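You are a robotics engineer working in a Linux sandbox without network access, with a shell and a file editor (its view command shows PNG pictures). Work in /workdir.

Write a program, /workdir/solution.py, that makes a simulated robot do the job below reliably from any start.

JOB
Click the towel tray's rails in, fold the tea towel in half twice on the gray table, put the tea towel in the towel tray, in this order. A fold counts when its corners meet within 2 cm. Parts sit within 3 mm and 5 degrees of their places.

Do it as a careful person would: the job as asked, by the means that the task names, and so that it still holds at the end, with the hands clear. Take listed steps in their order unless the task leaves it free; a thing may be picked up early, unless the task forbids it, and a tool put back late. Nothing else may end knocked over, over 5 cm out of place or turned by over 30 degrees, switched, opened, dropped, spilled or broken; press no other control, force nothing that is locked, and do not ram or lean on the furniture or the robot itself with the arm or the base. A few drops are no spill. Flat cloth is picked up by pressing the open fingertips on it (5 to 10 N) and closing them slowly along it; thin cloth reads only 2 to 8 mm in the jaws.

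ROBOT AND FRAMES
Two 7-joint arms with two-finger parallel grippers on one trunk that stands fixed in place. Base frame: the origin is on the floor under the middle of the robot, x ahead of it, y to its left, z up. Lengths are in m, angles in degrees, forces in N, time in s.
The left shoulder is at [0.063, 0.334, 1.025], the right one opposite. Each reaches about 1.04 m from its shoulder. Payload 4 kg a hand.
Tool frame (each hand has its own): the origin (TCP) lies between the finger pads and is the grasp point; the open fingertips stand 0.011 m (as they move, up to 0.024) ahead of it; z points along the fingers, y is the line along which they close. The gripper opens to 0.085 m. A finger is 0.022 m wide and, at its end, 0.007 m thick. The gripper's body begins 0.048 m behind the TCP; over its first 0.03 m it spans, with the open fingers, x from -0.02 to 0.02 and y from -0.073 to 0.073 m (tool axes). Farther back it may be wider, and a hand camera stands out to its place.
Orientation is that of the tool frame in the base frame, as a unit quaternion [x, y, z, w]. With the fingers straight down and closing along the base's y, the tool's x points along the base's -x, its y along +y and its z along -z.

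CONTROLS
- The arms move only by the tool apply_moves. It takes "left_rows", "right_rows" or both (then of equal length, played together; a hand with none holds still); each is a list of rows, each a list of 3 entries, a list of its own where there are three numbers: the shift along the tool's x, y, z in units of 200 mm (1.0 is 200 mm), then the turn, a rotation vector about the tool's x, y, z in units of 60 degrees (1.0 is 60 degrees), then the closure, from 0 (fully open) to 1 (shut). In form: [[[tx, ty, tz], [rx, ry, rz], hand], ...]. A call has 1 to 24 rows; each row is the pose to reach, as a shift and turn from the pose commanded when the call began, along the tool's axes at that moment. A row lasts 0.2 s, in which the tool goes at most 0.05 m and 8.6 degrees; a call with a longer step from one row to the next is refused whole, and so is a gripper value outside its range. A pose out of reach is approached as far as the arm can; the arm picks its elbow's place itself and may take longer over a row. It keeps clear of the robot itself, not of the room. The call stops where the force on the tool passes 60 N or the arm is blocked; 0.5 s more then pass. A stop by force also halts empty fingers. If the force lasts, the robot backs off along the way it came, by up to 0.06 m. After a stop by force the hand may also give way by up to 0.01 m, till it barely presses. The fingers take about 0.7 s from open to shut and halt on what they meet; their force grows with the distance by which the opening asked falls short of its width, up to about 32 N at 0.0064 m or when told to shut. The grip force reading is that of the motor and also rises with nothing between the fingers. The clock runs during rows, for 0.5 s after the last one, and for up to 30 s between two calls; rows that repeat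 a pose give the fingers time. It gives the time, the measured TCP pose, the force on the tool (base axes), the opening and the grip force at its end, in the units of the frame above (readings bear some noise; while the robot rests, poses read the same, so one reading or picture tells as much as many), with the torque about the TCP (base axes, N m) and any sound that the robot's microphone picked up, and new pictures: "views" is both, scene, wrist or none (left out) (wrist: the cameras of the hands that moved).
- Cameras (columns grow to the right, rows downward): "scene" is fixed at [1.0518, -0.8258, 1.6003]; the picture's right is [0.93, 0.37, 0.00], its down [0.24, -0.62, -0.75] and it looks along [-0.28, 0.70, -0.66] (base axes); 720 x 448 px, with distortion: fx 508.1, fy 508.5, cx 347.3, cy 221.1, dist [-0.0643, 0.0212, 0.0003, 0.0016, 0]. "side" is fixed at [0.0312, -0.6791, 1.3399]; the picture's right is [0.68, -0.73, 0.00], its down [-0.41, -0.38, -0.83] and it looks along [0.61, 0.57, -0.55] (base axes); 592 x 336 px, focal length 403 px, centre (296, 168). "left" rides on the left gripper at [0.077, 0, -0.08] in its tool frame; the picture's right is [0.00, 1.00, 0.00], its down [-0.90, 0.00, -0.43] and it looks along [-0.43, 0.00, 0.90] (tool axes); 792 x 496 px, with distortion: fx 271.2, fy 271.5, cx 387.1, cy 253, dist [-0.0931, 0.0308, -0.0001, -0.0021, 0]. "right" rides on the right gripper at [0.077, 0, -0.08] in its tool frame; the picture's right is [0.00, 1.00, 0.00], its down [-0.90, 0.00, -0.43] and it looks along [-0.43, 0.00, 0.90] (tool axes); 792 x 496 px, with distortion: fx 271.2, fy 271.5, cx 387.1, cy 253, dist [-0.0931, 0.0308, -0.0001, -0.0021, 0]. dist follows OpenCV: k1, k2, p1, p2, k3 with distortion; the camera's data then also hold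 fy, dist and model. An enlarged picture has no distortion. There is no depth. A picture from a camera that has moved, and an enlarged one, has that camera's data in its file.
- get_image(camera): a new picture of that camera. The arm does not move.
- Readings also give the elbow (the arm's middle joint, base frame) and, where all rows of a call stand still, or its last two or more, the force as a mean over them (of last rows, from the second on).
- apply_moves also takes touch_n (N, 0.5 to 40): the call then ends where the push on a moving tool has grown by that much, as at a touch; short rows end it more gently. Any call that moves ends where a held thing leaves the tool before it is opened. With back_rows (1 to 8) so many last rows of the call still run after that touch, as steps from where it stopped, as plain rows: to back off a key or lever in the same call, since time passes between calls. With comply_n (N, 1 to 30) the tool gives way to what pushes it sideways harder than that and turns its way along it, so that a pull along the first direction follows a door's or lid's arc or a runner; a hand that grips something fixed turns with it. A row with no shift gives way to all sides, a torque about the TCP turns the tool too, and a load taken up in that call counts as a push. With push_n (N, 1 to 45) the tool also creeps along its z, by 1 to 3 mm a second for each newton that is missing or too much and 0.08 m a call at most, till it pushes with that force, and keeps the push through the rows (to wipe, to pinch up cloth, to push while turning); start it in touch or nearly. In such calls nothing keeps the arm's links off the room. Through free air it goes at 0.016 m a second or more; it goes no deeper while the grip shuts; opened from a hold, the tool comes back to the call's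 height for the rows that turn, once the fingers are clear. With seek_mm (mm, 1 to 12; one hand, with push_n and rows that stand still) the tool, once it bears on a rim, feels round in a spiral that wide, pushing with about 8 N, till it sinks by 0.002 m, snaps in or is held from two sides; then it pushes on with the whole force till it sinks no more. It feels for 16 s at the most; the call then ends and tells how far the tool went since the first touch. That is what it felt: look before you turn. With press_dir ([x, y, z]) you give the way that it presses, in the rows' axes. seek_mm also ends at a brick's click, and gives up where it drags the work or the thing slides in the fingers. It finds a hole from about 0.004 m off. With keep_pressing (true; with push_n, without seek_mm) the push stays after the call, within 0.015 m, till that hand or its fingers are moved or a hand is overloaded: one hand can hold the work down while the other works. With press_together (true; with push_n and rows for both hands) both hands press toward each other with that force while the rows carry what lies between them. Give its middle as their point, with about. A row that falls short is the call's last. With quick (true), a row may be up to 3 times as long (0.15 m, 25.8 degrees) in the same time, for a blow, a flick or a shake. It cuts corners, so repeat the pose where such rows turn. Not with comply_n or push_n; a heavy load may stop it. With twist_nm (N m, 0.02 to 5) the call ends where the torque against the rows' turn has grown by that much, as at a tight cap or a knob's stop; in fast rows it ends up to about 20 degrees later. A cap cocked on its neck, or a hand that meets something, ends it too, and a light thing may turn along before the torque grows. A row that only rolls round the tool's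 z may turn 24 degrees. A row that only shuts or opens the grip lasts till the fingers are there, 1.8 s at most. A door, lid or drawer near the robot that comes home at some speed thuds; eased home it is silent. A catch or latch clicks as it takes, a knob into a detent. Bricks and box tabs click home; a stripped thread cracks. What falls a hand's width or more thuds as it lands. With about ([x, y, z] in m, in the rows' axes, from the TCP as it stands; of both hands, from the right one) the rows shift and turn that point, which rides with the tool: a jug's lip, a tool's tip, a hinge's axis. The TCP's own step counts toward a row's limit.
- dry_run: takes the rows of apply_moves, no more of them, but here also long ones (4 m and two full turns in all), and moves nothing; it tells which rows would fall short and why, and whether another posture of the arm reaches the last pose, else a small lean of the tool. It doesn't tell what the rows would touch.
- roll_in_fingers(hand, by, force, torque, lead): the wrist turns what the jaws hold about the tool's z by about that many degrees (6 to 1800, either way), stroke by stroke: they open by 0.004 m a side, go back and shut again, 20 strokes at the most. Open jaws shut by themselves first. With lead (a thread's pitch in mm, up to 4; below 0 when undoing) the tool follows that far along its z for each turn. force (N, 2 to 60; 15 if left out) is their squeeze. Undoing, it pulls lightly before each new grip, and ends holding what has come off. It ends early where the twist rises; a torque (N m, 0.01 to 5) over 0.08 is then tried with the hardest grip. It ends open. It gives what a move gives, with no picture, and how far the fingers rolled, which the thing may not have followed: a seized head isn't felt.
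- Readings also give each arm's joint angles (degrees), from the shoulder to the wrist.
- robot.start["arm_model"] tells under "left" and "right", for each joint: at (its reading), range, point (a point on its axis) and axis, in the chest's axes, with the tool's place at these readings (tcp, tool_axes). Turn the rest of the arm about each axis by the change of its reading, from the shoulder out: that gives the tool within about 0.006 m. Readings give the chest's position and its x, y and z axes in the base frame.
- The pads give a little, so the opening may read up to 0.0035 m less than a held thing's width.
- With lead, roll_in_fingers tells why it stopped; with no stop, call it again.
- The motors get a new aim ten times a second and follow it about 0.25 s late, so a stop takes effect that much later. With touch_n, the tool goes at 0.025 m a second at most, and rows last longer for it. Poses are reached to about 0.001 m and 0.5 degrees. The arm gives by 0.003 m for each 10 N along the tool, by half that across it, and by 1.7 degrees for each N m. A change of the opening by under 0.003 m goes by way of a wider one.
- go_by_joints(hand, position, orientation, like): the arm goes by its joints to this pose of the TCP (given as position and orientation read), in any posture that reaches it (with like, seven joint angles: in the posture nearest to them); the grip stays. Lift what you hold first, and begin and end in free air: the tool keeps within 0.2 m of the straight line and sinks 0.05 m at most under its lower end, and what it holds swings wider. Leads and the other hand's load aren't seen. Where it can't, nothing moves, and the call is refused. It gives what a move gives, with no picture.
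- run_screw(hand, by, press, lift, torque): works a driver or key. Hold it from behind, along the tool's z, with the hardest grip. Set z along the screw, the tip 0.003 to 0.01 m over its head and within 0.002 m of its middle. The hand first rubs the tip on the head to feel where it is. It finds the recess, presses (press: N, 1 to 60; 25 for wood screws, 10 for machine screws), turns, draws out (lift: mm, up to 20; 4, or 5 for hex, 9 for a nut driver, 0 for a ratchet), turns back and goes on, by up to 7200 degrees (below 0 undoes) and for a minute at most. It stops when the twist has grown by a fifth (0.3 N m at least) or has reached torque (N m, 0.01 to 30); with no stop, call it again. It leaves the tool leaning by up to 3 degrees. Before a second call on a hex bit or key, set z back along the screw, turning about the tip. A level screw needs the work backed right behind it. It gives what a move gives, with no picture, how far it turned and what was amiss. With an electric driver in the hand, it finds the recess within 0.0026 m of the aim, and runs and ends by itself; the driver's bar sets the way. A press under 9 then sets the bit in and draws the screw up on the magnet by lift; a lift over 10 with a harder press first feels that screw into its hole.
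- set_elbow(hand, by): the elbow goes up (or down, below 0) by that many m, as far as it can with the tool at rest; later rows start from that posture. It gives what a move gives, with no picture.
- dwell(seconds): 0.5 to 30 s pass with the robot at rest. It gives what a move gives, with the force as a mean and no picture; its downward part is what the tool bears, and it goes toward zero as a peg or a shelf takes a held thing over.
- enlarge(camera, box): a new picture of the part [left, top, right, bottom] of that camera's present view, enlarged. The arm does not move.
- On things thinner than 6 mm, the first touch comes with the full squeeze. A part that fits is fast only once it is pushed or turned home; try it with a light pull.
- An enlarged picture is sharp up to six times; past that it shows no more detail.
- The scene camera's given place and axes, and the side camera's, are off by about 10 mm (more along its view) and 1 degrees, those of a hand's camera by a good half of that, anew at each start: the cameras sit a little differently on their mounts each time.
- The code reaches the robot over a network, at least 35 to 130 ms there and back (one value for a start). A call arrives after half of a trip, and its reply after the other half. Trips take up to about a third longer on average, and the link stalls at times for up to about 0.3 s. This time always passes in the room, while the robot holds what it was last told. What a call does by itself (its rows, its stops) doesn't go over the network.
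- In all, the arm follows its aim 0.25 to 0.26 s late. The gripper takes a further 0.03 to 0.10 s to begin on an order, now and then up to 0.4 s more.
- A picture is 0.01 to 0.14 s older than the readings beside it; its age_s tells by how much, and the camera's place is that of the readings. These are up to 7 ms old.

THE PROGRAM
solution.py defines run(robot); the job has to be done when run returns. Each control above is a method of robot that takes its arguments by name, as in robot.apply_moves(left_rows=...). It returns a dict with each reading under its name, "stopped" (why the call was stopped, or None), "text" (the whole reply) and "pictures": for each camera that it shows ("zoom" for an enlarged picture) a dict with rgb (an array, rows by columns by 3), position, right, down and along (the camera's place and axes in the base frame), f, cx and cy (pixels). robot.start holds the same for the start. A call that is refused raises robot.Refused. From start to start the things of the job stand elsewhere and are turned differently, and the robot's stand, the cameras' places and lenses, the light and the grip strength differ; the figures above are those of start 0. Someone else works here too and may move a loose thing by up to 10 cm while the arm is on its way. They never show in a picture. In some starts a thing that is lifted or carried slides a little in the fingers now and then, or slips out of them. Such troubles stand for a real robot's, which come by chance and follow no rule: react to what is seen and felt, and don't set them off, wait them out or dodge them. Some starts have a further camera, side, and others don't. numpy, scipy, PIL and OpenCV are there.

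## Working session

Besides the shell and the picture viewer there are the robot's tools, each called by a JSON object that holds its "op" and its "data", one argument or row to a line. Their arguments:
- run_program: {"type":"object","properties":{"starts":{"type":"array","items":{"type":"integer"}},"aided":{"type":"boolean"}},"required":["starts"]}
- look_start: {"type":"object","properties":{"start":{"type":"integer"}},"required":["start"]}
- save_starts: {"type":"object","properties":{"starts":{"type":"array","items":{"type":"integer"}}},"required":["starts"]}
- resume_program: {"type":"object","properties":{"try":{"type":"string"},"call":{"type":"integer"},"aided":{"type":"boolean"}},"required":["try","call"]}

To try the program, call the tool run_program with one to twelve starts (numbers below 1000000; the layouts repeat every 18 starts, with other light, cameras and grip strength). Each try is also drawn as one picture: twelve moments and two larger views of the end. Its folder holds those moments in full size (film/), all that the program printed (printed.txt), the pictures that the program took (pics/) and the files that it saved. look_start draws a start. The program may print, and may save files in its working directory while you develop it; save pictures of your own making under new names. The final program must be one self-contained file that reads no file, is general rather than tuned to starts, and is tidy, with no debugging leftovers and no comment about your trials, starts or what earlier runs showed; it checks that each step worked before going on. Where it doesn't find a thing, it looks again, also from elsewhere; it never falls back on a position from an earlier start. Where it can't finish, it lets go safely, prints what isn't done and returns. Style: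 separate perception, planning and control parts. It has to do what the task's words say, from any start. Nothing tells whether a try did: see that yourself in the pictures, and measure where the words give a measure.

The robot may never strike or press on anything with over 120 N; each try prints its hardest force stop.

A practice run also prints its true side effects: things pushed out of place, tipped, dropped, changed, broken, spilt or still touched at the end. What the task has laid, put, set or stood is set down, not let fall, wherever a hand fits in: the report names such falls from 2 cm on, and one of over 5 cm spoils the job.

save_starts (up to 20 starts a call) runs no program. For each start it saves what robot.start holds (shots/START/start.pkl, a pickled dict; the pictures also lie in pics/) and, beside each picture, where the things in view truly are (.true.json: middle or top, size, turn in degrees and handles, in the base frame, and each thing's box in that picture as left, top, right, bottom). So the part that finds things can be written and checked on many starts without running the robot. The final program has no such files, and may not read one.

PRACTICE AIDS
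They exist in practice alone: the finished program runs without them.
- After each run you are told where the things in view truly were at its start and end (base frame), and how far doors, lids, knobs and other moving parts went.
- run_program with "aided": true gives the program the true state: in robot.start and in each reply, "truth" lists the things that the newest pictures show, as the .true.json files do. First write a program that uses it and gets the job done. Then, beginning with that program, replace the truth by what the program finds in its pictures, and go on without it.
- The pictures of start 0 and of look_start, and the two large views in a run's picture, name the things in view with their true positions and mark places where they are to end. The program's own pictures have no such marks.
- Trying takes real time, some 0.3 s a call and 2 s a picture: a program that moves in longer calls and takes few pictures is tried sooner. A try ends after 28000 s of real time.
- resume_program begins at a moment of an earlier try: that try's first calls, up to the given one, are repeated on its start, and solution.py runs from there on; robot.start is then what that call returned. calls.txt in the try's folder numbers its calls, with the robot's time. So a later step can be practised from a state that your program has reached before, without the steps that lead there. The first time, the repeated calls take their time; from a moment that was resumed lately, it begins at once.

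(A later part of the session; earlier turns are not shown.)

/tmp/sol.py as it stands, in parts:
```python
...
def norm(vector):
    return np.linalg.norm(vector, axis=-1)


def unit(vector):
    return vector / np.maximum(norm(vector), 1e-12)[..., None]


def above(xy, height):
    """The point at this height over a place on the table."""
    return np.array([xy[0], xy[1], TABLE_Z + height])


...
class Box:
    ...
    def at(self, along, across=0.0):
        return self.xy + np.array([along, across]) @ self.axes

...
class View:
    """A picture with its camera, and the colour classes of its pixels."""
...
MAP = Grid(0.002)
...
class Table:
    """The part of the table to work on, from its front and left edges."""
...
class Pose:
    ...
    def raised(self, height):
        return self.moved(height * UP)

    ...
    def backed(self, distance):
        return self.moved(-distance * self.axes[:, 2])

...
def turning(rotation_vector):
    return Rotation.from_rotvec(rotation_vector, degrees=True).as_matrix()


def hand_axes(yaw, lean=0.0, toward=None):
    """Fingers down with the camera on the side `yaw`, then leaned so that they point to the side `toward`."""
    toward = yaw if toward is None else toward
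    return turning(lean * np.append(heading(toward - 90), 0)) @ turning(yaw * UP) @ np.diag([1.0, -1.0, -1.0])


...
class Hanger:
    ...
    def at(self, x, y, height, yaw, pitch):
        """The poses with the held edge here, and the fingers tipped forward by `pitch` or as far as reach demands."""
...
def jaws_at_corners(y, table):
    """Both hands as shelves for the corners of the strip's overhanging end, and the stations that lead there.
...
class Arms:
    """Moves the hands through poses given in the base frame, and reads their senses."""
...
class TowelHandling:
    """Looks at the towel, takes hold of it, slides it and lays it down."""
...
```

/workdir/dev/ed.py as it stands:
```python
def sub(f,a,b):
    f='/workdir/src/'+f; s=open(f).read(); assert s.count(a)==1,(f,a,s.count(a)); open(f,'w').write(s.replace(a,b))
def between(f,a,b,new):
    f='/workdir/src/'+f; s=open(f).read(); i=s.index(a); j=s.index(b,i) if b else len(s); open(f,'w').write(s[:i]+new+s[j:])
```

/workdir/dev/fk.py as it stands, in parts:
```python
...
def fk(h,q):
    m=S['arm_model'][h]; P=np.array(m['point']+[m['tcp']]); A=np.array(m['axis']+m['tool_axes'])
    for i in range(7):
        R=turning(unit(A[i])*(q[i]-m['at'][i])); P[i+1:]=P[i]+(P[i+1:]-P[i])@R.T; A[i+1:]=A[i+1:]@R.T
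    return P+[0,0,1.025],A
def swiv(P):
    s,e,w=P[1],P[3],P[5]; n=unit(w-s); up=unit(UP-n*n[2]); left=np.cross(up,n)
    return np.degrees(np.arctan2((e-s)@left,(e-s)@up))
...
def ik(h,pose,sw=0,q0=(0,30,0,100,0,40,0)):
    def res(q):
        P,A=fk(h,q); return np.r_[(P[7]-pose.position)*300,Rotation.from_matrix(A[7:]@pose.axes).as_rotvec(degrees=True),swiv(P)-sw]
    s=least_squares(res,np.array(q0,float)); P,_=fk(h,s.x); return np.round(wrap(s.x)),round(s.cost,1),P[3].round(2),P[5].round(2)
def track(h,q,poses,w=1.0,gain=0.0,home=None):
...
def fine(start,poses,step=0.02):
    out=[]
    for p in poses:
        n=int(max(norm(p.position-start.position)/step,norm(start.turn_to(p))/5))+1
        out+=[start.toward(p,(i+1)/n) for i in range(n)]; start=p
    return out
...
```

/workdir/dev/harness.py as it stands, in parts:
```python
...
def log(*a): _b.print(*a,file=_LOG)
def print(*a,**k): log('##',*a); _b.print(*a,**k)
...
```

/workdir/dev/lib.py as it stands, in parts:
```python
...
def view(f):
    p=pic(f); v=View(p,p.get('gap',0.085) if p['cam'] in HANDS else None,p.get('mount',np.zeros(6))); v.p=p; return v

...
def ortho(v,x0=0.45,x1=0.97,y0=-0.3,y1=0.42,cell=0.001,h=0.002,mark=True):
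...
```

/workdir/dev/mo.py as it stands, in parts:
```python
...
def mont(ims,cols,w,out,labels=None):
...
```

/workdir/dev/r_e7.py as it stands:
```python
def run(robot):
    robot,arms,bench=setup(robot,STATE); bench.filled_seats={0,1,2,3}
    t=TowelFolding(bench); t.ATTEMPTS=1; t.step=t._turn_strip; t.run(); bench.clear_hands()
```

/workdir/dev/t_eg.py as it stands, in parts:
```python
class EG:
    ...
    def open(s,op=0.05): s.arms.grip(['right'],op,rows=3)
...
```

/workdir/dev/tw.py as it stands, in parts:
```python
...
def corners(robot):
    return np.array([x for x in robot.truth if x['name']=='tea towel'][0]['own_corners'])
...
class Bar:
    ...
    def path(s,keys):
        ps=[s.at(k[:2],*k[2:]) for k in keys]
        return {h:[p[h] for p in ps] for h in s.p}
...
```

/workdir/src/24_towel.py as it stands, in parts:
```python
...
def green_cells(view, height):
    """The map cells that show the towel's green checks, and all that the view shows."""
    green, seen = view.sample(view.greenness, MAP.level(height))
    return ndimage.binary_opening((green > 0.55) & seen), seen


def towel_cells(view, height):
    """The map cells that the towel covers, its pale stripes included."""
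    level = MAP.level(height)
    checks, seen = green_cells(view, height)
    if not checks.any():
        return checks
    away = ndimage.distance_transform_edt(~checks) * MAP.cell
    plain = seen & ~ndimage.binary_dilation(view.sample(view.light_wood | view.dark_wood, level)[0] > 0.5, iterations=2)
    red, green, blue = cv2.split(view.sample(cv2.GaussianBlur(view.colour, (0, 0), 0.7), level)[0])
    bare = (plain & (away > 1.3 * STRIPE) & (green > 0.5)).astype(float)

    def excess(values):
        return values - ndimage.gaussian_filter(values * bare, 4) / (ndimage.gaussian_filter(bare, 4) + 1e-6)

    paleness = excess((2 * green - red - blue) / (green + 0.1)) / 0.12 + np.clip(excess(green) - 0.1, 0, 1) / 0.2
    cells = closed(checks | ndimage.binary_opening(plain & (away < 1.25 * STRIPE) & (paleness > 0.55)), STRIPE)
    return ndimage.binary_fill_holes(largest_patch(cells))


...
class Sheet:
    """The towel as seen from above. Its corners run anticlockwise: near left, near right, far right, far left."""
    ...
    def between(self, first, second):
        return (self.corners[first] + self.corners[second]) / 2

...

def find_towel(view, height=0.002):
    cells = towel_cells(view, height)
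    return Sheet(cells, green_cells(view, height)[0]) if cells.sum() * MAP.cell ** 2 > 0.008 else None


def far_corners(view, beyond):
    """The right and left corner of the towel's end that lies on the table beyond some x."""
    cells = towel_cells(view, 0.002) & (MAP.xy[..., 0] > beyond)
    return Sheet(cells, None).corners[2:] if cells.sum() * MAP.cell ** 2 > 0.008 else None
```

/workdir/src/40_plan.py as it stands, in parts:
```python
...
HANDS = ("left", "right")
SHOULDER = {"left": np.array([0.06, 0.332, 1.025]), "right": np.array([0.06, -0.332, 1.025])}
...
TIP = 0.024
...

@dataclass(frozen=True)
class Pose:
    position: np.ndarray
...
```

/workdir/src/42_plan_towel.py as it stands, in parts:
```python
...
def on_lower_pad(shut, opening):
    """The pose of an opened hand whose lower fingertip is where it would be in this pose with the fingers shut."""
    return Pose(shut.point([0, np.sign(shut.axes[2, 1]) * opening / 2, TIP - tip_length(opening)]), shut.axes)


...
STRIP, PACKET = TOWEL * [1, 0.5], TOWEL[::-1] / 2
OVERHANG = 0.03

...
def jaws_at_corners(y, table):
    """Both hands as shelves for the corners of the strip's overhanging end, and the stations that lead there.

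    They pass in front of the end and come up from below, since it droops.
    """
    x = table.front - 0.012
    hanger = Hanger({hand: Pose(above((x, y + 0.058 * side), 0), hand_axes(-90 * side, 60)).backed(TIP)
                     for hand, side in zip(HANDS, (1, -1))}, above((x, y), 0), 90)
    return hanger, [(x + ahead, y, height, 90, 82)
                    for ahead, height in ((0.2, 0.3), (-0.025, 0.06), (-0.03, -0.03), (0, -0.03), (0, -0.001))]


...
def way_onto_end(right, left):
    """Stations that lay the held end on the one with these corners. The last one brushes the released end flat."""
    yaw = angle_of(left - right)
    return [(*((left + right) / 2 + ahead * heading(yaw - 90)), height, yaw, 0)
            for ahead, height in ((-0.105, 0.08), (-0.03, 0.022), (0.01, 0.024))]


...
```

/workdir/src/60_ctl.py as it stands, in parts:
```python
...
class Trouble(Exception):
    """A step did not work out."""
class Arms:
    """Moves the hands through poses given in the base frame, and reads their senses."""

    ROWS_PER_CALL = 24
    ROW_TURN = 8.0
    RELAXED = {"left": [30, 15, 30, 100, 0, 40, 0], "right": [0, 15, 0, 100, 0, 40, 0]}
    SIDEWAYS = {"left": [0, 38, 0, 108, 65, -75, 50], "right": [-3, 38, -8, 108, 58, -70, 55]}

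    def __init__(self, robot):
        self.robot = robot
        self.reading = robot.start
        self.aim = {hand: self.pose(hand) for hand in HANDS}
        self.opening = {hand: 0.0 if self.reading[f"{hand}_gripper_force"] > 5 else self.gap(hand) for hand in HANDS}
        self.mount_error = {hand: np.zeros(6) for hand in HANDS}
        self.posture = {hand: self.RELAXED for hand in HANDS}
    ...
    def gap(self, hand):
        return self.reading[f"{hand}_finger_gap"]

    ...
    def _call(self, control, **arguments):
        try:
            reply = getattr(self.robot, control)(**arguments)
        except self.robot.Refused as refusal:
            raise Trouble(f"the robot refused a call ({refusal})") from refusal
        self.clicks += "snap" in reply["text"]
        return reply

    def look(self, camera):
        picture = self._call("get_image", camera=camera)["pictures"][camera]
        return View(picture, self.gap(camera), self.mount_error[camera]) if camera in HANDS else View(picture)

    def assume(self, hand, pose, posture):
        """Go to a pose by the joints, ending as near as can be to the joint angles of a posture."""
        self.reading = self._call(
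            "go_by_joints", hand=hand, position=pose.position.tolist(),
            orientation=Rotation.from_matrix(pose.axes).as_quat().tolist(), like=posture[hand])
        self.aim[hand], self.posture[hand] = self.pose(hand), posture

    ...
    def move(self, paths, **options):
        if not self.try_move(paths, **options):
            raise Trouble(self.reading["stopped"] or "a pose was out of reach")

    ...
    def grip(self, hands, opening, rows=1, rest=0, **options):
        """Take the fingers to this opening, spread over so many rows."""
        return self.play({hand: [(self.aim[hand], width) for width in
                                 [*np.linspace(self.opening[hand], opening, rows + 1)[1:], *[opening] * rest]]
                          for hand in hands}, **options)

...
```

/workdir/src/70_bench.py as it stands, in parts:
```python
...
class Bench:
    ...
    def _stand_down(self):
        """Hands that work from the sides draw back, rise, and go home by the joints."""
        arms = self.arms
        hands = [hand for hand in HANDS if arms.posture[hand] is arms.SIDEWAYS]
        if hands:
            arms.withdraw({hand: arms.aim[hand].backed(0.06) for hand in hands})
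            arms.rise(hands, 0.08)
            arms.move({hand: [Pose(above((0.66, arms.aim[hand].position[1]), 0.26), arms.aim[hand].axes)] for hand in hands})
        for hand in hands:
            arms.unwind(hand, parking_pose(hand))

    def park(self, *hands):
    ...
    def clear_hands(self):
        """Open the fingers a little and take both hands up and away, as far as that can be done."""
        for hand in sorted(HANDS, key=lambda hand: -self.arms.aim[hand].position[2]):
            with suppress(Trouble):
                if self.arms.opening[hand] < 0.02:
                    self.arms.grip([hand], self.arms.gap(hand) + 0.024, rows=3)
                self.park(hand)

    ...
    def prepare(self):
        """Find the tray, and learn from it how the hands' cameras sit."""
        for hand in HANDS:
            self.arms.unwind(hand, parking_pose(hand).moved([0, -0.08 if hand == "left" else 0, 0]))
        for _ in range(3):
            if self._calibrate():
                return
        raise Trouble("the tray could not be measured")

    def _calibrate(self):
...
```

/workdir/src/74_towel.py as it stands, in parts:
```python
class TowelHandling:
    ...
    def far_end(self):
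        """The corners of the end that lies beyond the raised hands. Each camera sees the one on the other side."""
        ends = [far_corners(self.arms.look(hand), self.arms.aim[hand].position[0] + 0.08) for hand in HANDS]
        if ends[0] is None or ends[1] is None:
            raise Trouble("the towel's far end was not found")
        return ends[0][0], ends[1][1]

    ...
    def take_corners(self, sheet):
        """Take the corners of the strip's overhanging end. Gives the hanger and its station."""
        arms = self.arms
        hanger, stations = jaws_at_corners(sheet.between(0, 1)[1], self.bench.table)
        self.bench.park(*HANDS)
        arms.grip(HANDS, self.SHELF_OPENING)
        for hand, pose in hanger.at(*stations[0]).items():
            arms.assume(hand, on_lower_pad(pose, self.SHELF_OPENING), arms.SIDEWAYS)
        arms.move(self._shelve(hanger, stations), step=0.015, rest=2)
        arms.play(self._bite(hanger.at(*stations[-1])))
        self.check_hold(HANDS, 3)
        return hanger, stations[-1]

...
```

View /workdir/v/m.png

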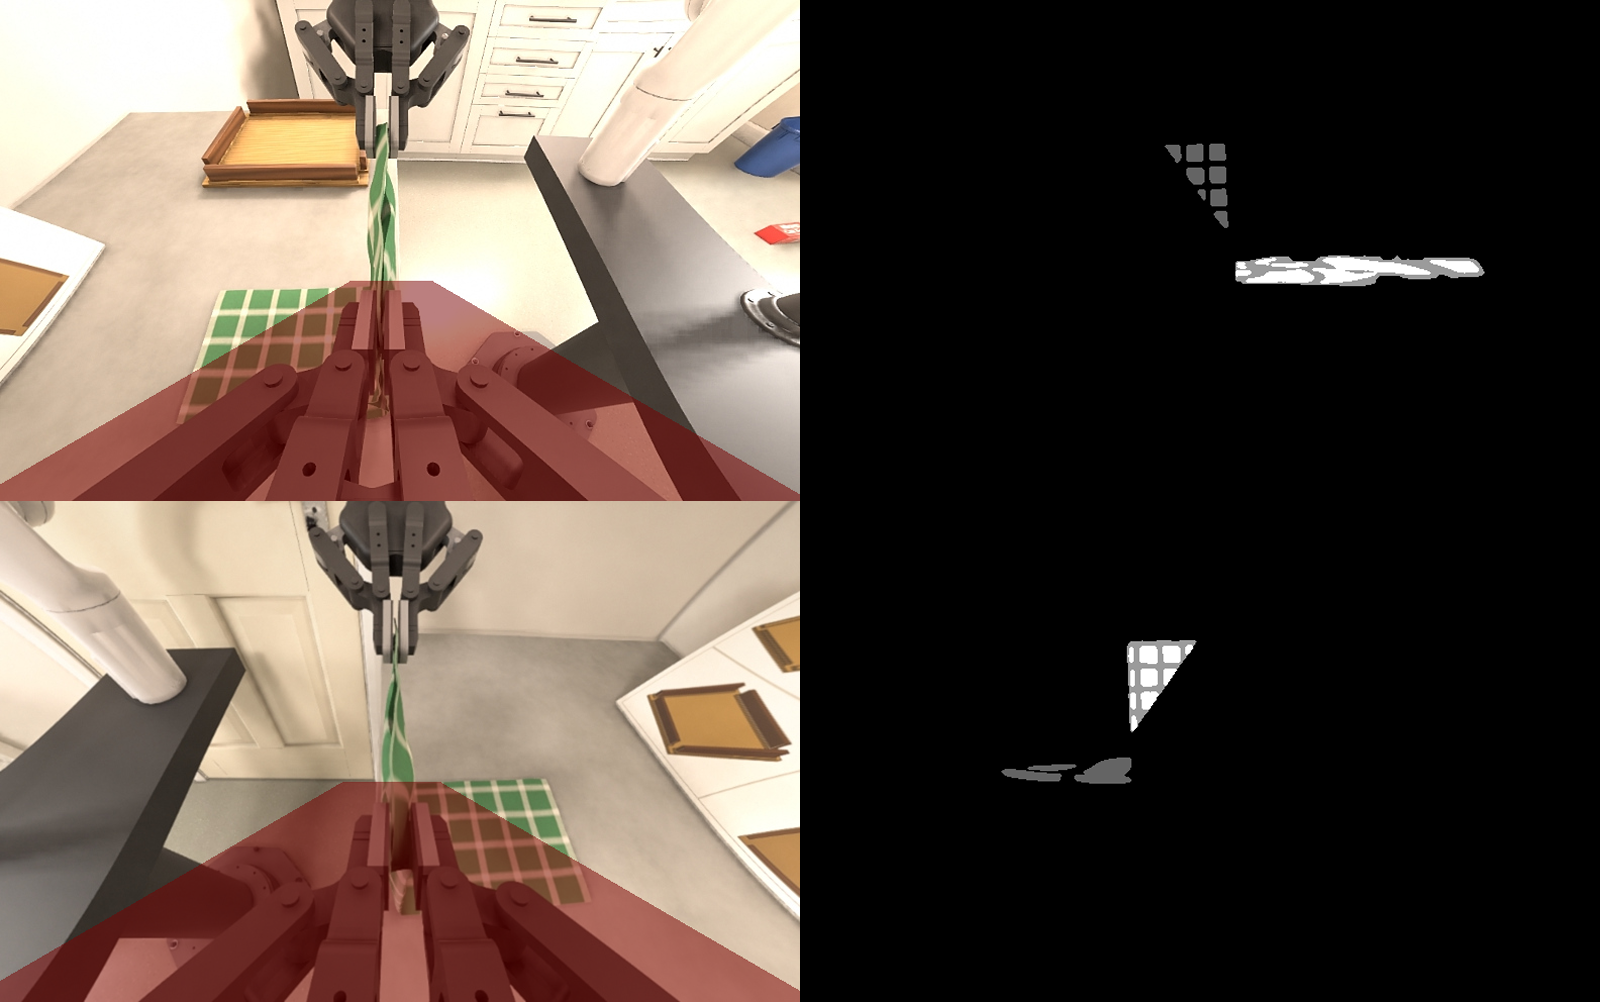

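```bash
cd /workdir && cat > dev/p_e6c.py <<'E'
import sys; sys.path.insert(0,'dev')
from fk import *
def dev(h,a,b):
    T=np.array([fk(h,u)[0][7] for u in np.linspace(a,b,21)]); s=np.linspace(0,1,21)[:,None]; L=T[0]+s*(T[-1]-T[0]); d=unit(T[-1]-T[0]); t=np.clip((T-T[0])@d,0,norm(T[-1]-T[0]))
    return norm(T-T[0]-t[:,None]*d).max().round(3),norm(T-L).max().round(3),(min(T[0,2],T[-1,2])-T[:,2].min()).round(3),T[:,1].min().round(2),T[:,1].max().round(2)
R=[-15,14,-2,96,-6,45,16]; L=[18,13,23,98,-9,44,8]
print('refused',dev('right',[-10,50,-12,66,127,-74,-67],R)); print('ok',dev('right',[-14,51,-12,64,128,-79,-66],R)); print('ok',dev('left',[-6,50,4,65,117,-86,-62],L))
print('in',dev('left',L,[-4,41,0,102,71,-72,48]),dev('right',R,[-1,41,-4,102,67,-66,50]))
for y in (0,0.03,0.08):
  hg,st=jaws_at_corners(y,Table(0.496,0.5))
  for h,P,like in (('left',L,[-6,50,4,65,117,-86,-62]),('right',R,[-14,51,-12,64,128,-79,-66])):
    q=ik(h,hg.at(*st[0])[h].raised(0.025),0,Arms.SIDEWAYS[h])[0]; print(y,h,'in',*dev(h,P,q))
    for x,z,pitch,back in ((0.66,0.22,0,0.06),(0.66,0.22,0,0.15),(0.6,0.22,0,0.15),(0.66,0.22,30,0.15),(0.68,0.3,82,0.1)):
        q=ik(h,hg.at(x,y,z,90,pitch)[h].backed(back),0,like if pitch<50 else Arms.SIDEWAYS[h])[0]; print('    ',x,z,pitch,back,*dev(h,q,P))
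E
python dev/p_e6c.py | sed 's/np.float64//g'
```

```text
refused ((0.297), (0.301), (0.0), (-0.49), (-0.11))
ok ((0.306), (0.308), (0.0), (-0.5), (-0.15))
ok ((0.304), (0.305), (0.0), (0.13), (0.4))
in ((0.184), (0.191), (0.0), (0.09), (0.38)) ((0.181), (0.2), (0.003), (-0.45), (-0.05))
0 left in 0.181 0.19 0.001 0.07 0.38
     0.66 0.22 0 0.06 0.299 0.299 0.0 0.11 0.4
     0.66 0.22 0 0.15 0.313 0.322 0.0 0.17 0.41
     0.6 0.22 0 0.15 0.301 0.303 0.0 0.19 0.42
     0.66 0.22 30 0.15 0.242 0.254 0.0 0.2 0.43
     0.68 0.3 82 0.1 0.179 0.202 0.012 0.17 0.42
0 right in 0.189 0.209 0.002 -0.46 -0.07
     0.66 0.22 0 0.06 0.312 0.319 0.0 -0.5 -0.13
     0.66 0.22 0 0.15 0.338 0.338 0.0 -0.52 -0.2
     0.6 0.22 0 0.15 0.306 0.317 0.0 -0.52 -0.21
     0.66 0.22 30 0.15 0.243 0.268 0.0 -0.52 -0.2
     0.68 0.3 82 0.1 0.177 0.214 0.006 -0.5 -0.17
0.03 left in 0.187 0.194 0.0 0.11 0.39
     0.66 0.22 0 0.06 0.302 0.302 0.0 0.14 0.4
     0.66 0.22 0 0.15 0.311 0.33 0.0 0.2 0.42
     0.6 0.22 0 0.15 0.307 0.308 0.0 0.22 0.43
     0.66 0.22 30 0.15 0.253 0.261 0.0 0.24 0.44
     0.68 0.3 82 0.1 0.188 0.21 0.01 0.19 0.42
0.03 right in 0.186 0.205 0.003 -0.46 -0.05
     0.66 0.22 0 0.06 0.308 0.317 0.0 -0.5 -0.1
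     0.66 0.22 0 0.15 0.331 0.332 0.0 -0.52 -0.18
     0.6 0.22 0 0.15 0.299 0.311 0.0 -0.51 -0.18
     0.66 0.22 30 0.15 0.235 0.261 0.0 -0.51 -0.18
     0.68 0.3 82 0.1 0.173 0.208 0.005 -0.49 -0.14
0.08 left in 0.2 0.203 0.0 0.15 0.41
     0.66 0.22 0 0.06 0.313 0.314 0.0 0.18 0.41
     0.66 0.22 0 0.15 0.322 0.345 0.0 0.23 0.43
     0.6 0.22 0 0.15 0.321 0.321 0.0 0.25 0.44
     0.66 0.22 30 0.15 0.272 0.272 0.0 0.29 0.46
     0.68 0.3 82 0.1 0.208 0.218 0.008 0.25 0.45
0.08 right in 0.181 0.199 0.003 -0.44 -0.0
     0.66 0.22 0 0.06 0.306 0.314 0.0 -0.48 -0.04
     0.66 0.22 0 0.15 0.324 0.326 0.0 -0.5 -0.12
     0.6 0.22 0 0.15 0.292 0.304 0.0 -0.5 -0.12
     0.66 0.22 30 0.15 0.228 0.254 0.0 -0.5 -0.12
     0.68 0.3 82 0.1 0.17 0.203 0.009 -0.47 -0.09
```

```bash
cd /workdir && cat >> dev/p_e6c.py <<'E'
print('----')
for h,P,s in (('left',L,1),('right',R,-1)):
  for x,y,z,skew,pitch in ((0.68,0.14,1.06,60,82),(0.7,0.17,1.06,45,82),(0.72,0.2,1.08,35,82),(0.7,0.17,1.06,45,70)):
    p=Pose(np.array([x,y*s,z]),turning(np.array([0,-pitch,0.]))@hand_axes(-90*s,skew))
    for sw in (0,12):
        q=ik(h,p,s*sw,Arms.SIDEWAYS[h])[0]; print(h,x,y,z,skew,sw,q,*dev(h,P,q))
    q=ik(h,p,0,Arms.SIDEWAYS[h])[0]
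    for yy in (0,0.08):
        hg,st=jaws_at_corners(yy,Table(0.496,0.5))
        Q=np.array(track(h,q,fine(p,[hg.at(*st[1])[h].raised(0.025)]))); print('      ',Q[-1].round(),swiv(fk(h,Q[-1])[0]).round(),fk(h,Q[-1])[0][3].round(2))
E
python dev/p_e6c.py | sed -n '/----/,$p'
```

```text
----
left 0.68 0.14 1.06 60 0 [ -9.  43.   1. 101.  76. -76.  47.] 0.196 0.2 0.0 0.14 0.4
left 0.68 0.14 1.06 60 12 [-20.  44. -16. 100.  81. -65.  50.] 0.18 0.183 0.003 0.14 0.39
       [ -6.  79.  -1. 136.  67. -99. 115.] 4.0 [0.47 0.38 1.11]
       [-18.  77.   5. 133.  81. -96. 112.] -4.0 [0.45 0.46 1.12]
left 0.7 0.17 1.06 45 0 [ -7.  38.   1. 110.  60. -67.  56.] 0.158 0.161 0.004 0.17 0.39
left 0.7 0.17 1.06 45 12 [-20.  40. -18. 109.  63. -57.  62.] 0.145 0.148 0.026 0.16 0.38
       [  -4.   79.    0.  136.   66. -101.  114.] 2.0 [0.47 0.37 1.11]
       [-17.  77.   6. 133.  81. -97. 112.] -5.0 [0.45 0.46 1.12]
left 0.72 0.2 1.08 35 0 [ -6.  34.   1. 112.  51. -60.  59.] 0.136 0.137 0.004 0.2 0.39
left 0.72 0.2 1.08 35 12 [-20.  36. -19. 111.  50. -51.  67.] 0.12 0.121 0.02 0.2 0.38
       [  -4.   79.    1.  136.   66. -101.  114.] 1.0 [0.47 0.36 1.11]
       [-17.  77.   6. 133.  81. -97. 111.] -6.0 [0.45 0.45 1.12]
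left 0.7 0.17 1.06 45 0 [ -7.  34.   1. 106.  71. -57.  36.] 0.162 0.167 0.001 0.17 0.4
left 0.7 0.17 1.06 45 12 [-21.  36. -19. 105.  74. -47.  40.] 0.145 0.149 0.006 0.17 0.39
       [  -5.   79.   -1.  136.   67. -100.  115.] 3.0 [0.47 0.37 1.11]
       [-19.  77.   4. 133.  81. -95. 112.] -3.0 [0.45 0.47 1.12]
right 0.68 0.14 1.06 60 0 [ -9.  43.   1. 101.  76. -76.  47.] 0.2 0.217 0.002 -0.49 -0.14
right 0.68 0.14 1.06 60 12 [-20.  44. -16. 100.  81. -65.  50.] 0.186 0.2 0.004 -0.48 -0.14
       [ -6.  79.  -1. 136.  67. -99. 115.] -4.0 [ 0.47 -0.38  1.11]
       [   8.   79.   -8.  134.   51. -101.  113.] -12.0 [ 0.47 -0.28  1.11]
right 0.7 0.17 1.06 45 0 [ -7.  38.   1. 110.  60. -67.  56.] 0.158 0.175 0.007 -0.47 -0.17
right 0.7 0.17 1.06 45 12 [-20.  40. -18. 109.  63. -57.  62.] 0.146 0.16 0.016 -0.46 -0.16
       [  -4.   79.    0.  136.   66. -101.  114.] -2.0 [ 0.47 -0.37  1.11]
       [   9.   78.   -6.  134.   50. -103.  112.] -10.0 [ 0.47 -0.27  1.11]
right 0.72 0.2 1.08 35 0 [ -6.  34.   1. 112.  51. -60.  59.] 0.137 0.149 0.006 -0.47 -0.2
right 0.72 0.2 1.08 35 12 [-20.  36. -19. 111.  50. -51.  67.] 0.122 0.131 0.015 -0.45 -0.2
       [  -4.   79.    1.  136.   66. -101.  114.] -1.0 [ 0.47 -0.36  1.11]
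       [  10.   78.   -6.  134.   50. -103.  111.] -9.0 [ 0.47 -0.27  1.11]
right 0.7 0.17 1.06 45 0 [ -7.  34.   1. 106.  71. -57.  36.] 0.162 0.18 0.002 -0.48 -0.17
right 0.7 0.17 1.06 45 12 [-21.  36. -19. 105.  74. -47.  40.] 0.146 0.162 0.006 -0.47 -0.17
       [  -5.   79.   -1.  136.   67. -100.  115.] -3.0 [ 0.47 -0.37  1.11]
       [   9.   78.   -6.  134.   50. -103.  112.] -10.0 [ 0.47 -0.27  1.11]
```

```bash
cd /workdir && PYTHONPATH=dev python3 - <<'E'
from ed import *
sub('40_plan.py','''@dataclass(frozen=True)
class RailGrip:''','''def sideways_pose(hand):
    """Where a hand waits with its fingers level, one above the other."""
    side = np.sign(SHOULDER[hand][1])
    return Pose(np.array([0.72, 0.2 * side, 1.08]), turning([0, -82, 0]) @ hand_axes(-90 * side, 35))


@dataclass(frozen=True)
class RailGrip:''')
sub('60_ctl.py','{"left": [0, 38, 0, 108, 65, -75, 50], "right": [-3, 38, -8, 108, 58, -70, 55]}','{hand: [-6, 34, 1, 112, 51, -60, 59] for hand in HANDS}')
sub('70_bench.py','[Pose(above((0.66, arms.aim[hand].position[1]), 0.26), arms.aim[hand].axes)] for hand in hands})','[sideways_pose(hand)] for hand in hands})')
sub('70_bench.py','''        for hand in sorted(HANDS, key=lambda hand: -self.arms.aim[hand].position[2]):
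            with suppress(Trouble):
                if self.arms.opening[hand] < 0.02:
                    self.arms.grip([hand], self.arms.gap(hand) + 0.024, rows=3)
                self.park(hand)''','''        for hand in HANDS:
            if self.arms.opening[hand] < 0.02:
                with suppress(Trouble):
                    self.arms.grip([hand], self.arms.gap(hand) + 0.024, rows=3)
        for hand in sorted(HANDS, key=lambda hand: -self.arms.aim[hand].position[2]):
            with suppress(Trouble):
                self.park(hand)''')
sub('74_towel.py','''        arms.grip(HANDS, self.SHELF_OPENING)
        for hand, pose in hanger.at(*stations[0]).items():
            arms.assume(hand, on_lower_pad(pose, self.SHELF_OPENING), arms.SIDEWAYS)
''','''        for hand in HANDS:
            arms.assume(hand, sideways_pose(hand), arms.SIDEWAYS)
        arms.move({hand: [pose] for hand, pose in hanger.at(*stations[0]).items()}, opening=self.SHELF_OPENING)
''')
sub('42_plan_towel.py','((0.2, 0.3), (-0.025, 0.06), (-0.03, -0.03), (0, -0.03), (0, -0.001))','((-0.01, 0.14), (-0.025, 0.06), (-0.03, -0.03), (0, -0.03), (0, -0.001))')
sub('42_plan_towel.py','''Pose(above((x, y + 0.058 * side), 0), hand_axes(-90 * side, 60)).backed(TIP)
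                     for hand, side in zip(HANDS, (1, -1))}''','''Pose(above((x, y + aside), 0), hand_axes(yaw, 60)).backed(TIP)
                     for hand, aside, yaw in (("left", 0.056, -90), ("right", -0.044, 90))}''')
sub('24_towel.py','''def towel_cells(view, height):
    """The map cells that the towel covers, its pale stripes included."""
    level = MAP.level(height)
    checks, seen = green_cells(view, height)
''','''def towel_cells(view, height, checks, seen):
    """The map cells that the towel covers, its pale stripes included."""
    level = MAP.level(height)
''')
between('24_towel.py','def find_towel',None,'''def find_towel(view, height=0.002, beyond=0.0):
    """The towel at this height over the table, or the part of it that lies beyond some x."""
    checks, seen = green_cells(view, height)
    cells = towel_cells(view, height, checks & (MAP.xy[..., 0] > beyond), seen)
    return Sheet(cells, checks) if cells.sum() * MAP.cell ** 2 > 0.008 else None


''')
sub('74_towel.py','''        ends = [far_corners(self.arms.look(hand), self.arms.aim[hand].position[0] + 0.08) for hand in HANDS]
        if ends[0] is None or ends[1] is None:
            raise Trouble("the towel's far end was not found")
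        return ends[0][0], ends[1][1]''','''        from_left, from_right = (find_towel(self.arms.look(hand, masked=False), beyond=self.arms.aim[hand].position[0] + 0.09)
                                 for hand in HANDS)
        if from_left is None or from_right is None:
            raise Trouble("the towel's far end was not found")
        log('far',from_left.corners[2:].round(3).tolist(),from_right.corners[2:].round(3).tolist())
        return from_left.corners[2], from_right.corners[3]''')
sub('60_ctl.py','''    def look(self, camera):
        picture = self._call("get_image", camera=camera)["pictures"][camera]
        return View(picture, self.gap(camera), self.mount_error[camera]) if camera in HANDS else View(picture)''','''    def look(self, camera, masked=True):
        picture = self._call("get_image", camera=camera)["pictures"][camera]
        if camera not in HANDS:
            return View(picture)
        return View(picture, self.gap(camera) if masked else None, self.mount_error[camera])''')
E
./mkt 059_start15 < dev/r_e7.py; cat dev/lib.py | head -30; python - <<'E'
import sys; sys.path.insert(0,'dev')
from lib import *
for f in ('071_start15/p028_left','071_start15/p029_right','070_start15/p023_left','070_start15/p024_right'):
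    v=view(f'runs/{f}.pkl'); v.clear[:]=True; print(find_towel(v,beyond=0.61).corners[2:].round(3).tolist(),[x['own_corners'] for x in v.p['truth'] if x['name']=='tea towel'])
E
```

```text
import sys,pickle,glob,os,time,importlib
src=''.join(open(f).read() for f in sorted(glob.glob('/workdir/src/*.py')))
open('/tmp/sol.py','w').write(src); sys.path[:0]=['/tmp','/workdir/dev']
from sol import *
import sol, mo
np.set_printoptions(precision=3,suppress=True,linewidth=200)
def pic(f):
    p=pickle.load(open(f,'rb'))
    if p['rgb'].ndim<3: p['rgb']=cv2.imdecode(p['rgb'],1)[:,:,::-1].copy()
    return p
def view(f):
    p=pic(f); v=View(p,p.get('gap',0.085) if p['cam'] in HANDS else None,p.get('mount',np.zeros(6))); v.p=p; return v

def truth_towel(v):
    for x in v.p.get('truth') or []:
        if x['name']=='tea towel': return x
def ortho(v,x0=0.45,x1=0.97,y0=-0.3,y1=0.42,cell=0.001,h=0.002,mark=True):
    X,Y=np.meshgrid(np.arange(x1,x0,-cell),np.arange(y1,y0,-cell),indexing='ij')
    px,seen=v.project(np.dstack([X,Y,np.full_like(X,TABLE_Z+h)]))
    im=cv2.remap(v.p['rgb'][:,:,::-1],px,None,cv2.INTER_CUBIC)*seen[...,None].astype(np.uint8)
    im=np.ascontiguousarray(im)
    t=truth_towel(v)
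    if t and mark:
        for i,c in enumerate(t['own_corners']):
            c=np.array(c); c=v.origin+(c-v.origin)*(TABLE_Z+h-v.origin[2])/(c[2]-v.origin[2])
            p=(int(round((y1-c[1])/cell)),int(round((x1-c[0])/cell))); cv2.circle(im,p,4,(0,0,255),1,cv2.LINE_AA); cv2.putText(im,str(i),(p[0]+5+8*(i%2),p[1]-5+10*(i//2)),0,0.4,(255,0,0),1,cv2.LINE_AA)
    return im
[[0.757, -0.048], [0.748, 0.122]] [[[0.75, 0.121, 0.743], [0.518, 0.105, 0.992], [0.517, 0.106, 0.977], [0.747, 0.116, 0.741]]]
[[0.758, -0.053], [0.752, 0.128]] [[[0.75, 0.121, 0.743], [0.518, 0.105, 0.992], [0.517, 0.106, 0.977], [0.747, 0.116, 0.741]]]
[[0.761, -0.055], [0.75, 0.116]] [[[0.756, 0.115, 0.743], [0.52, 0.097, 0.987], [0.519, 0.093, 0.992], [0.752, 0.11, 0.741]]]
[[0.76, -0.055], [0.757, 0.121]] [[[0.756, 0.115, 0.743], [0.52, 0.097, 0.987], [0.519, 0.093, 0.992], [0.752, 0.11, 0.741]]]
```

{"op": "resume_program", "data": {
  "try": "059_start15",
  "call": 366,
  "aided": true
}}

```text
start 15: the program ran to its end; ended at 852 s after 69 calls; force stops 0; side effects: none; picture: runs/072_start15/film.png
truly, at the start (base frame, m): long rail middle [0.678, 0.438, 0.757], turned 80.0 degrees; long rail middle [0.763, 0.352, 0.757], turned -85.0 degrees; short rail middle [0.656, 0.218, 0.757], turned 156.0 degrees; short rail middle [0.719, -0.182, 0.757], turned 30.0 degrees; tea towel middle [0.797, 0.05, 0.759], its own corners [[0.691, 0.141, 0.741], [0.729, -0.023, 0.741], [0.914, -0.037, 0.741], [0.843, 0.186, 0.741]], 24% lying open; gray table top [0.845, -0.025, 0.74], turned -90.0 degrees; towel tray top [0.71, -0.4, 0.749], turned -90.0 degrees; door lever middle [0.339, 0.572, 1.021], turned to -0.0 degrees (shut 0.0, open 40.0); towel tray middle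 [0.71, -0.4, 0.747], turned -90.0 degrees
truly, at the end (base frame, m): long rail middle [0.711, -0.276, 0.766], turned -90.0 degrees; long rail middle [0.71, -0.526, 0.766], turned 90.0 degrees; short rail middle [0.861, -0.402, 0.766], turned -90.0 degrees; short rail middle [0.561, -0.4, 0.766], turned 90.0 degrees; tea towel middle [0.73, -0.394, 0.752], its own corners [[0.613, -0.315, 0.753], [0.617, -0.317, 0.752], [0.617, -0.314, 0.75], [0.616, -0.318, 0.756]], 26% lying open; gray table top [0.845, -0.025, 0.74], turned -90.0 degrees; towel tray top [0.711, -0.401, 0.749], turned -90.0 degrees; towel tray middle [0.711, -0.401, 0.747], turned -90.0 degrees; door lever middle [0.339, 0.572, 1.021], turned to -0.0 degrees (shut 0.0, open 40.0)
truly, parts that move: door lever turns from 0 (shut) to 40 (open) degrees: -0 at the start, -0 to -0 on the way, -0 at the end
```

```bash
cd /workdir && ./tws 072_start15; cut -c1-300 runs/072_start15/log.txt | sed 's/, /,/g' | sed -n 22,48p
```

```text
072_start15 
  p2 f1 [0.478 0.476 0.17  0.173 0.507 0.507] rag 0.004 gap 6 
  p8 f1 [0.478 0.483 0.171 0.174 0.513 0.509] rag 0.004 gap 6 
  p17 f1 [0.173 0.174 0.453 0.466 0.497 0.485] rag 0.005 gap 12 
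  p38 f2 [0.178 0.175 0.24  0.24  0.299 0.296] rag 0.007 gap 20 [[2,0],[0,0],[-6,-4],[-2,-5]] 
  p45 f2 [0.178 0.174 0.244 0.226 0.286 0.301] rag 0.014 gap 23 [[2,0],[0,0],[-9,-4],[-1,-5]] 
  p68 f2 [0.165 0.167 0.235 0.237 0.287 0.29 ] rag 0.006 gap 7 [[-4,2],[0,0],[0,3],[-1,-1]]  
19 t=714/65  L [0.5797,0.3305,1.04] F[0.1,0.4,0.4] g0.0853 J[18,13,23,98,-9,44,8] 
20 t=720/69  L [0.72,0.2002,1.0803] F[-0.5,-0.4,-0.3] g0.0853 J[-5,33,1,111,50,-59,58] 
21 t=726/72  R [0.7203,-0.2001,1.0798] F[-0.5,-0.7,-0.2] g0.085 J[-6,33,0,111,50,-59,58] 
22 t=728/73  L [0.462,0.1045,0.8816] F[-0.7,-0.1,0.2] g0.0504 J[-9,67,0,138,70,-94,106] | R [0.4631,-0.0373,0.8816] F[0.7,0.7,0.2] g0.0504 J[2,67,-3,138,56,-97,106] 
23 t=733/79  L [0.4773,0.101,0.7642] F[-0.7,1.1,0.5] g0.0504 J[-8,84,0,123,69,-96,109] | R [0.4778,-0.0335,0.7656] F[-0.3,0.2,-0.2] g0.0504 J[0,85,-5,123,58,-96,111] 
24 t=735/86  L [0.4726,0.1044,0.7429] F[-0.3,0.0,5.1] g0.0042 J[-9,88,0,121,70,-97,111] | R [0.473,-0.037,0.7431] F[-0.4,-0.6,3.4] g0.0031 J[0,89,-5,121,60,-97,112] 
25 t=741/108  L [0.4659,0.1043,0.986] F[-0.1,-0.1,-0.3] g0.0038 J[-4,30,1,111,113,-70,-40] | R [0.4659,-0.0382,0.987] F[-0.4,0.5,-0.9] g0.0026 J[-12,32,-22,110,114,-54,-47] 
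26 t=743/114  L [0.5196,0.1044,0.9865] F[-0.8,-1.2,0.3] g0.0038 J[-4,35,1,100,114,-72,-46] | R [0.5192,-0.038,0.9874] F[-0.8,0.8,-0.3] g0.0026 J[-10,37,-19,100,118,-57,-53] 
27 get_image left towel [[0.75,0.113,0.743],[0.521,0.107,0.992],[0.519,0.105,0.975],[0.747,0.107,0.741]] open 0.27 top 0.992 
28 get_image right 
far [[0.754,-0.057],[0.748,0.112]] [[0.754,-0.062],[0.753,0.119]]
29 t=749/139  L [0.7227,0.1082,0.7739] F[-0.1,-0.2,2.6] g0.0038 J[-2,77,3,49,113,-76,-55] | R [0.7236,-0.0329,0.7745] F[0.1,-0.4,1.1] g0.0026 J[-1,78,-11,48,124,-66,-61] 
30 t=750/144  L [0.7228,0.1083,0.7728] F[0.4,-0.4,0.0] g0.0282 J[-2,77,3,49,113,-76,-55] | R [0.7235,-0.033,0.7744] F[0.1,0.5,-0.9] g0.0288 J[-1,78,-11,48,124,-66,-61] 
31 t=752/148  L [0.763,0.1087,0.7744] F[-0.3,0.5,-0.7] g0.0282 J[-2,83,4,32,113,-80,-62] | R [0.7625,-0.0322,0.7756] F[0.2,0.8,-0.5] g0.0288 J[0,84,-8,32,125,-72,-67] 
32 t=753/151  L [0.7621,0.1595,0.8063] F[-0.2,-0.2,-0.6] g0.0282 J[-6,81,6,32,114,-85,-63] | R [0.7611,-0.0851,0.8073] F[1.1,-0.4,-0.5] g0.0288 J[-4,80,-10,35,127,-75,-66] 
33 t=754/152  L [0.7618,0.1604,0.8851] F[-0.4,0.0,0.0] g0.0282 J[-6,74,7,34,114,-88,-67] | R [0.7627,-0.0852,0.8856] F[-0.6,-0.5,-0.4] g0.0288 J[-4,73,-8,36,126,-78,-71] 
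34 t=758/154  L [0.7199,0.2002,1.081] F[0.2,-0.4,0.0] g0.0282 J[-2,33,5,111,50,-61,57] | R [0.7201,-0.1995,1.0807] F[-0.3,0.3,-0.1] g0.0288 J[-25,37,-27,110,50,-47,71] 
35 t=764/158  L [0.58,0.3297,1.04] F[0.8,0.3,-0.2] g0.0282 J[18,13,22,98,-8,43,8] 
36 t=770/161  R [0.58,-0.4198,1.0405] F[0.2,-0.3,-0.6] g0.0288 J[-13,14,0,96,-7,45,17] 
37 t=774/163  L [0.6091,0.0598,0.9851] F[-1.0,0.3,0.1] g0.0854 J[35,42,19,56,-11,79,-19] | R [0.58,-0.4203,1.0399] F[0.1,-0.1,0.4] g0.0848 J[-13,14,0,96,-7,45,17] 
38 get_image left towel [[0.76,0.111,0.743],[0.758,0.111,0.748],[0.752,0.107,0.761],[0.756,0.106,0.741]] open 0.26 top 0.762 
sheet 2 [[0.52,0.119],[0.519,-0.058],[0.759,-0.06],[0.76,0.115]] [0.178 0.175 0.24  0.24  0.299 0.296] rag 0.007
39 t=776/166  L [0.6402,0.0295,0.8163] F[-0.4,-0.4,-0.9] g0.0803 J[33,59,17,52,-16,70,-18] 
40 t=778/168  L [0.6385,0.0304,0.7617] F[0.5,-0.1,-0.3] g0.0803 J[33,63,16,55,-17,63,-18] 
41 t=779/171 {'push_n': 5.5} L [0.64,0.0297,0.756] F[-2.2,0.3,5.9] g0.0806 J[33,63,16,55,-17,63,-18] 
42 t=782/179 {'push_n': 5.5} L [0.6217,0.0779,0.7558] F[0.4,-1.5,5.4] g0.0814 J[31,58,16,67,-16,55,-13] 
43 t=783/181  L [0.6198,0.0811,0.8009] F[-0.8,0.0,-0.3] g0.0804 J[31,54,16,66,-15,60,-14] 
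```

```bash
cd /workdir && cat > pk <<'E'
#!/usr/bin/env python
# pk RUN:num ... : close ortho views of the packet
import sys; sys.path.insert(0,'/workdir/dev')
from lib import *
ims=[];names=[]
for a in sys.argv[3:]:
    r,n=a.split(':'); f=glob.glob(f'/workdir/runs/{r}/p{int(n):03d}_*.pkl')[0]; v=view(f); s=find_towel(v); x,y=s.middle
    ims.append(ortho(v,x-0.15,x+0.15,y-0.12,y+0.12,0.0005)); names.append(a)
mo.mont(ims,int(sys.argv[1]),int(sys.argv[2]),'/workdir/v/m.png',names)
E
chmod +x pk; ./pk 3 480 072_start15:38 072_start15:45 072_start15:68;  grep -n "towel \[" runs/072_start15/log.txt | tail -4 | cut -c1-200
```

```text
42:38 get_image left towel [[0.76, 0.111, 0.743], [0.758, 0.111, 0.748], [0.752, 0.107, 0.761], [0.756, 0.106, 0.741]] open 0.26 top 0.762 
50:45 get_image left towel [[0.741, 0.16, 0.743], [0.739, 0.16, 0.748], [0.73, 0.156, 0.763], [0.738, 0.155, 0.741]] open 0.27 top 0.763 
67:61 get_image left towel [[0.435, -0.327, 0.786], [0.446, -0.325, 0.789], [0.465, -0.318, 0.798], [0.425, -0.338, 0.79]] open 0.05 top 1.027 
74:68 get_image right towel [[0.613, -0.315, 0.753], [0.617, -0.317, 0.752], [0.617, -0.314, 0.75], [0.616, -0.318, 0.756]] open 0.26 top 0.77 
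```

View /workdir/v/m.png

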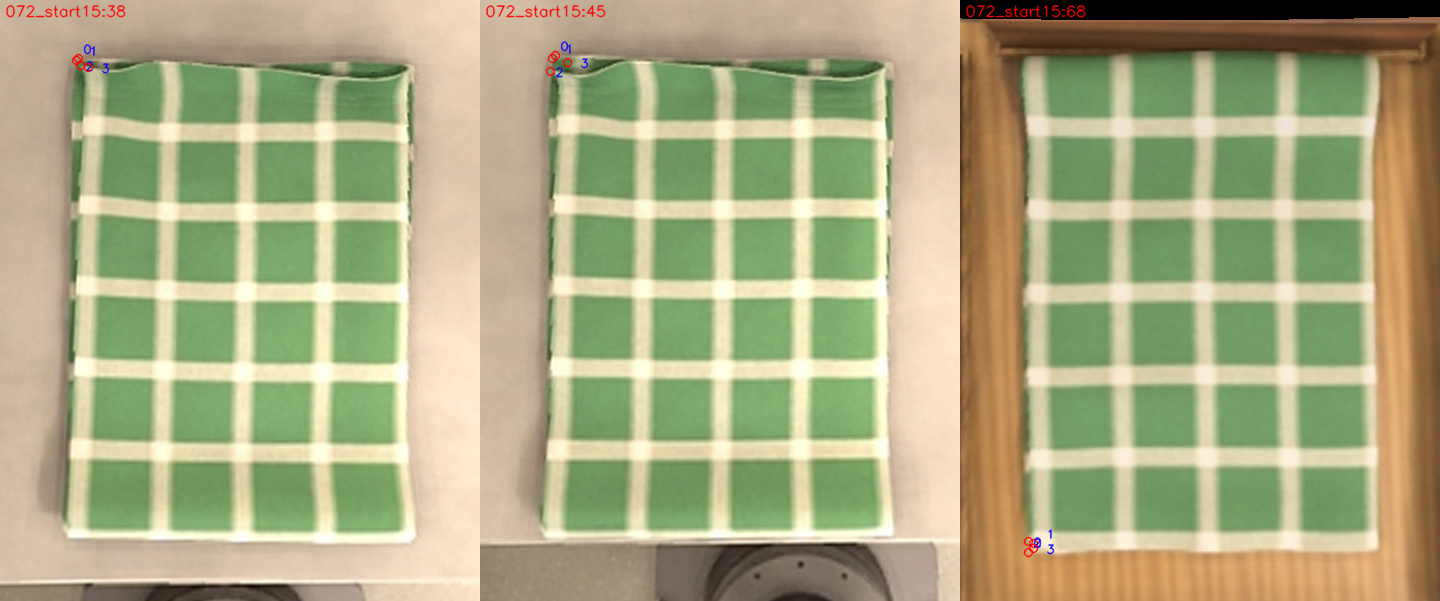

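```bash
cd /workdir && PYTHONPATH=dev python3 - <<'E'
from ed import *
sub('42_plan_towel.py','OVERHANG = 0.03','OVERHANG = 0.025')
sub('42_plan_towel.py','(-0.03, -0.03), (0, -0.03), (0, -0.001))','(-0.03, -0.035), (0, -0.035), (-0.012, -0.004), (0, -0.001))')
sub('42_plan_towel.py','(-0.03, 0.022), (0.01, 0.024))','(-0.029, 0.022), (0.025, 0.018))')
E
cat >> dev/harness.py <<'E'
_bite=TowelHandling.take_corners
def _bite2(s,sheet):
    try: return _bite(s,sheet)
    finally: s.arms.look('left'); log('JAWS',[s.arms.gap(h) for h in HANDS])
TowelHandling.take_corners=_bite2
E
python3 - <<'E'
s=open('/workdir/tws').read()
s=s.replace("        if l.startswith('match')","        if l.startswith(('JAWS','far')): out.append('\\n     '+l.replace(' ','')+('' if c is None else ' true '+str(np.round(c*1000).astype(int).tolist()).replace(' ','')))\n        if l.startswith('match')")
s=s.replace("(c-c[1])[:,:2]*1000","(c-c[1])*1000")
open('/workdir/tws','w').write(s)
E
./mkt 059_start15 < dev/r_e7.py
```

```text
(no output)
```

{"op": "resume_program", "data": {
  "try": "059_start15",
  "call": 366,
  "aided": true
}}

```text
start 15: the program ran to its end; ended at 851 s after 69 calls; force stops 0; side effects: none; picture: runs/073_start15/film.png
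truly, at the start (base frame, m): long rail middle [0.678, 0.438, 0.757], turned 80.0 degrees; long rail middle [0.763, 0.352, 0.757], turned -85.0 degrees; short rail middle [0.656, 0.218, 0.757], turned 156.0 degrees; short rail middle [0.719, -0.182, 0.757], turned 30.0 degrees; tea towel middle [0.797, 0.05, 0.759], its own corners [[0.691, 0.141, 0.741], [0.729, -0.023, 0.741], [0.914, -0.037, 0.741], [0.843, 0.186, 0.741]], 24% lying open; gray table top [0.845, -0.025, 0.74], turned -90.0 degrees; towel tray top [0.71, -0.4, 0.749], turned -90.0 degrees; door lever middle [0.339, 0.572, 1.021], turned to -0.0 degrees (shut 0.0, open 40.0); towel tray middle [0.71, -0.4, 0.747], turned -90.0 degrees
truly, at the end (base frame, m): long rail middle [0.711, -0.276, 0.766], turned -90.0 degrees; long rail middle [0.71, -0.526, 0.766], turned 90.0 degrees; short rail middle [0.861, -0.402, 0.766], turned -90.0 degrees; short rail middle [0.561, -0.4, 0.766], turned 90.0 degrees; tea towel middle [0.713, -0.399, 0.752], its own corners [[0.594, -0.323, 0.754], [0.602, -0.319, 0.752], [0.602, -0.318, 0.75], [0.598, -0.326, 0.755]], 26% lying open; gray table top [0.845, -0.025, 0.74], turned -90.0 degrees; towel tray top [0.711, -0.401, 0.749], turned -90.0 degrees; towel tray middle [0.711, -0.401, 0.747], turned -90.0 degrees; door lever middle [0.339, 0.572, 1.021], turned to -0.0 degrees (shut 0.0, open 40.0)
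truly, parts that move: door lever turns from 0 (shut) to 40 (open) degrees: -0 at the start, -0 to -0 on the way, -0 at the end
```

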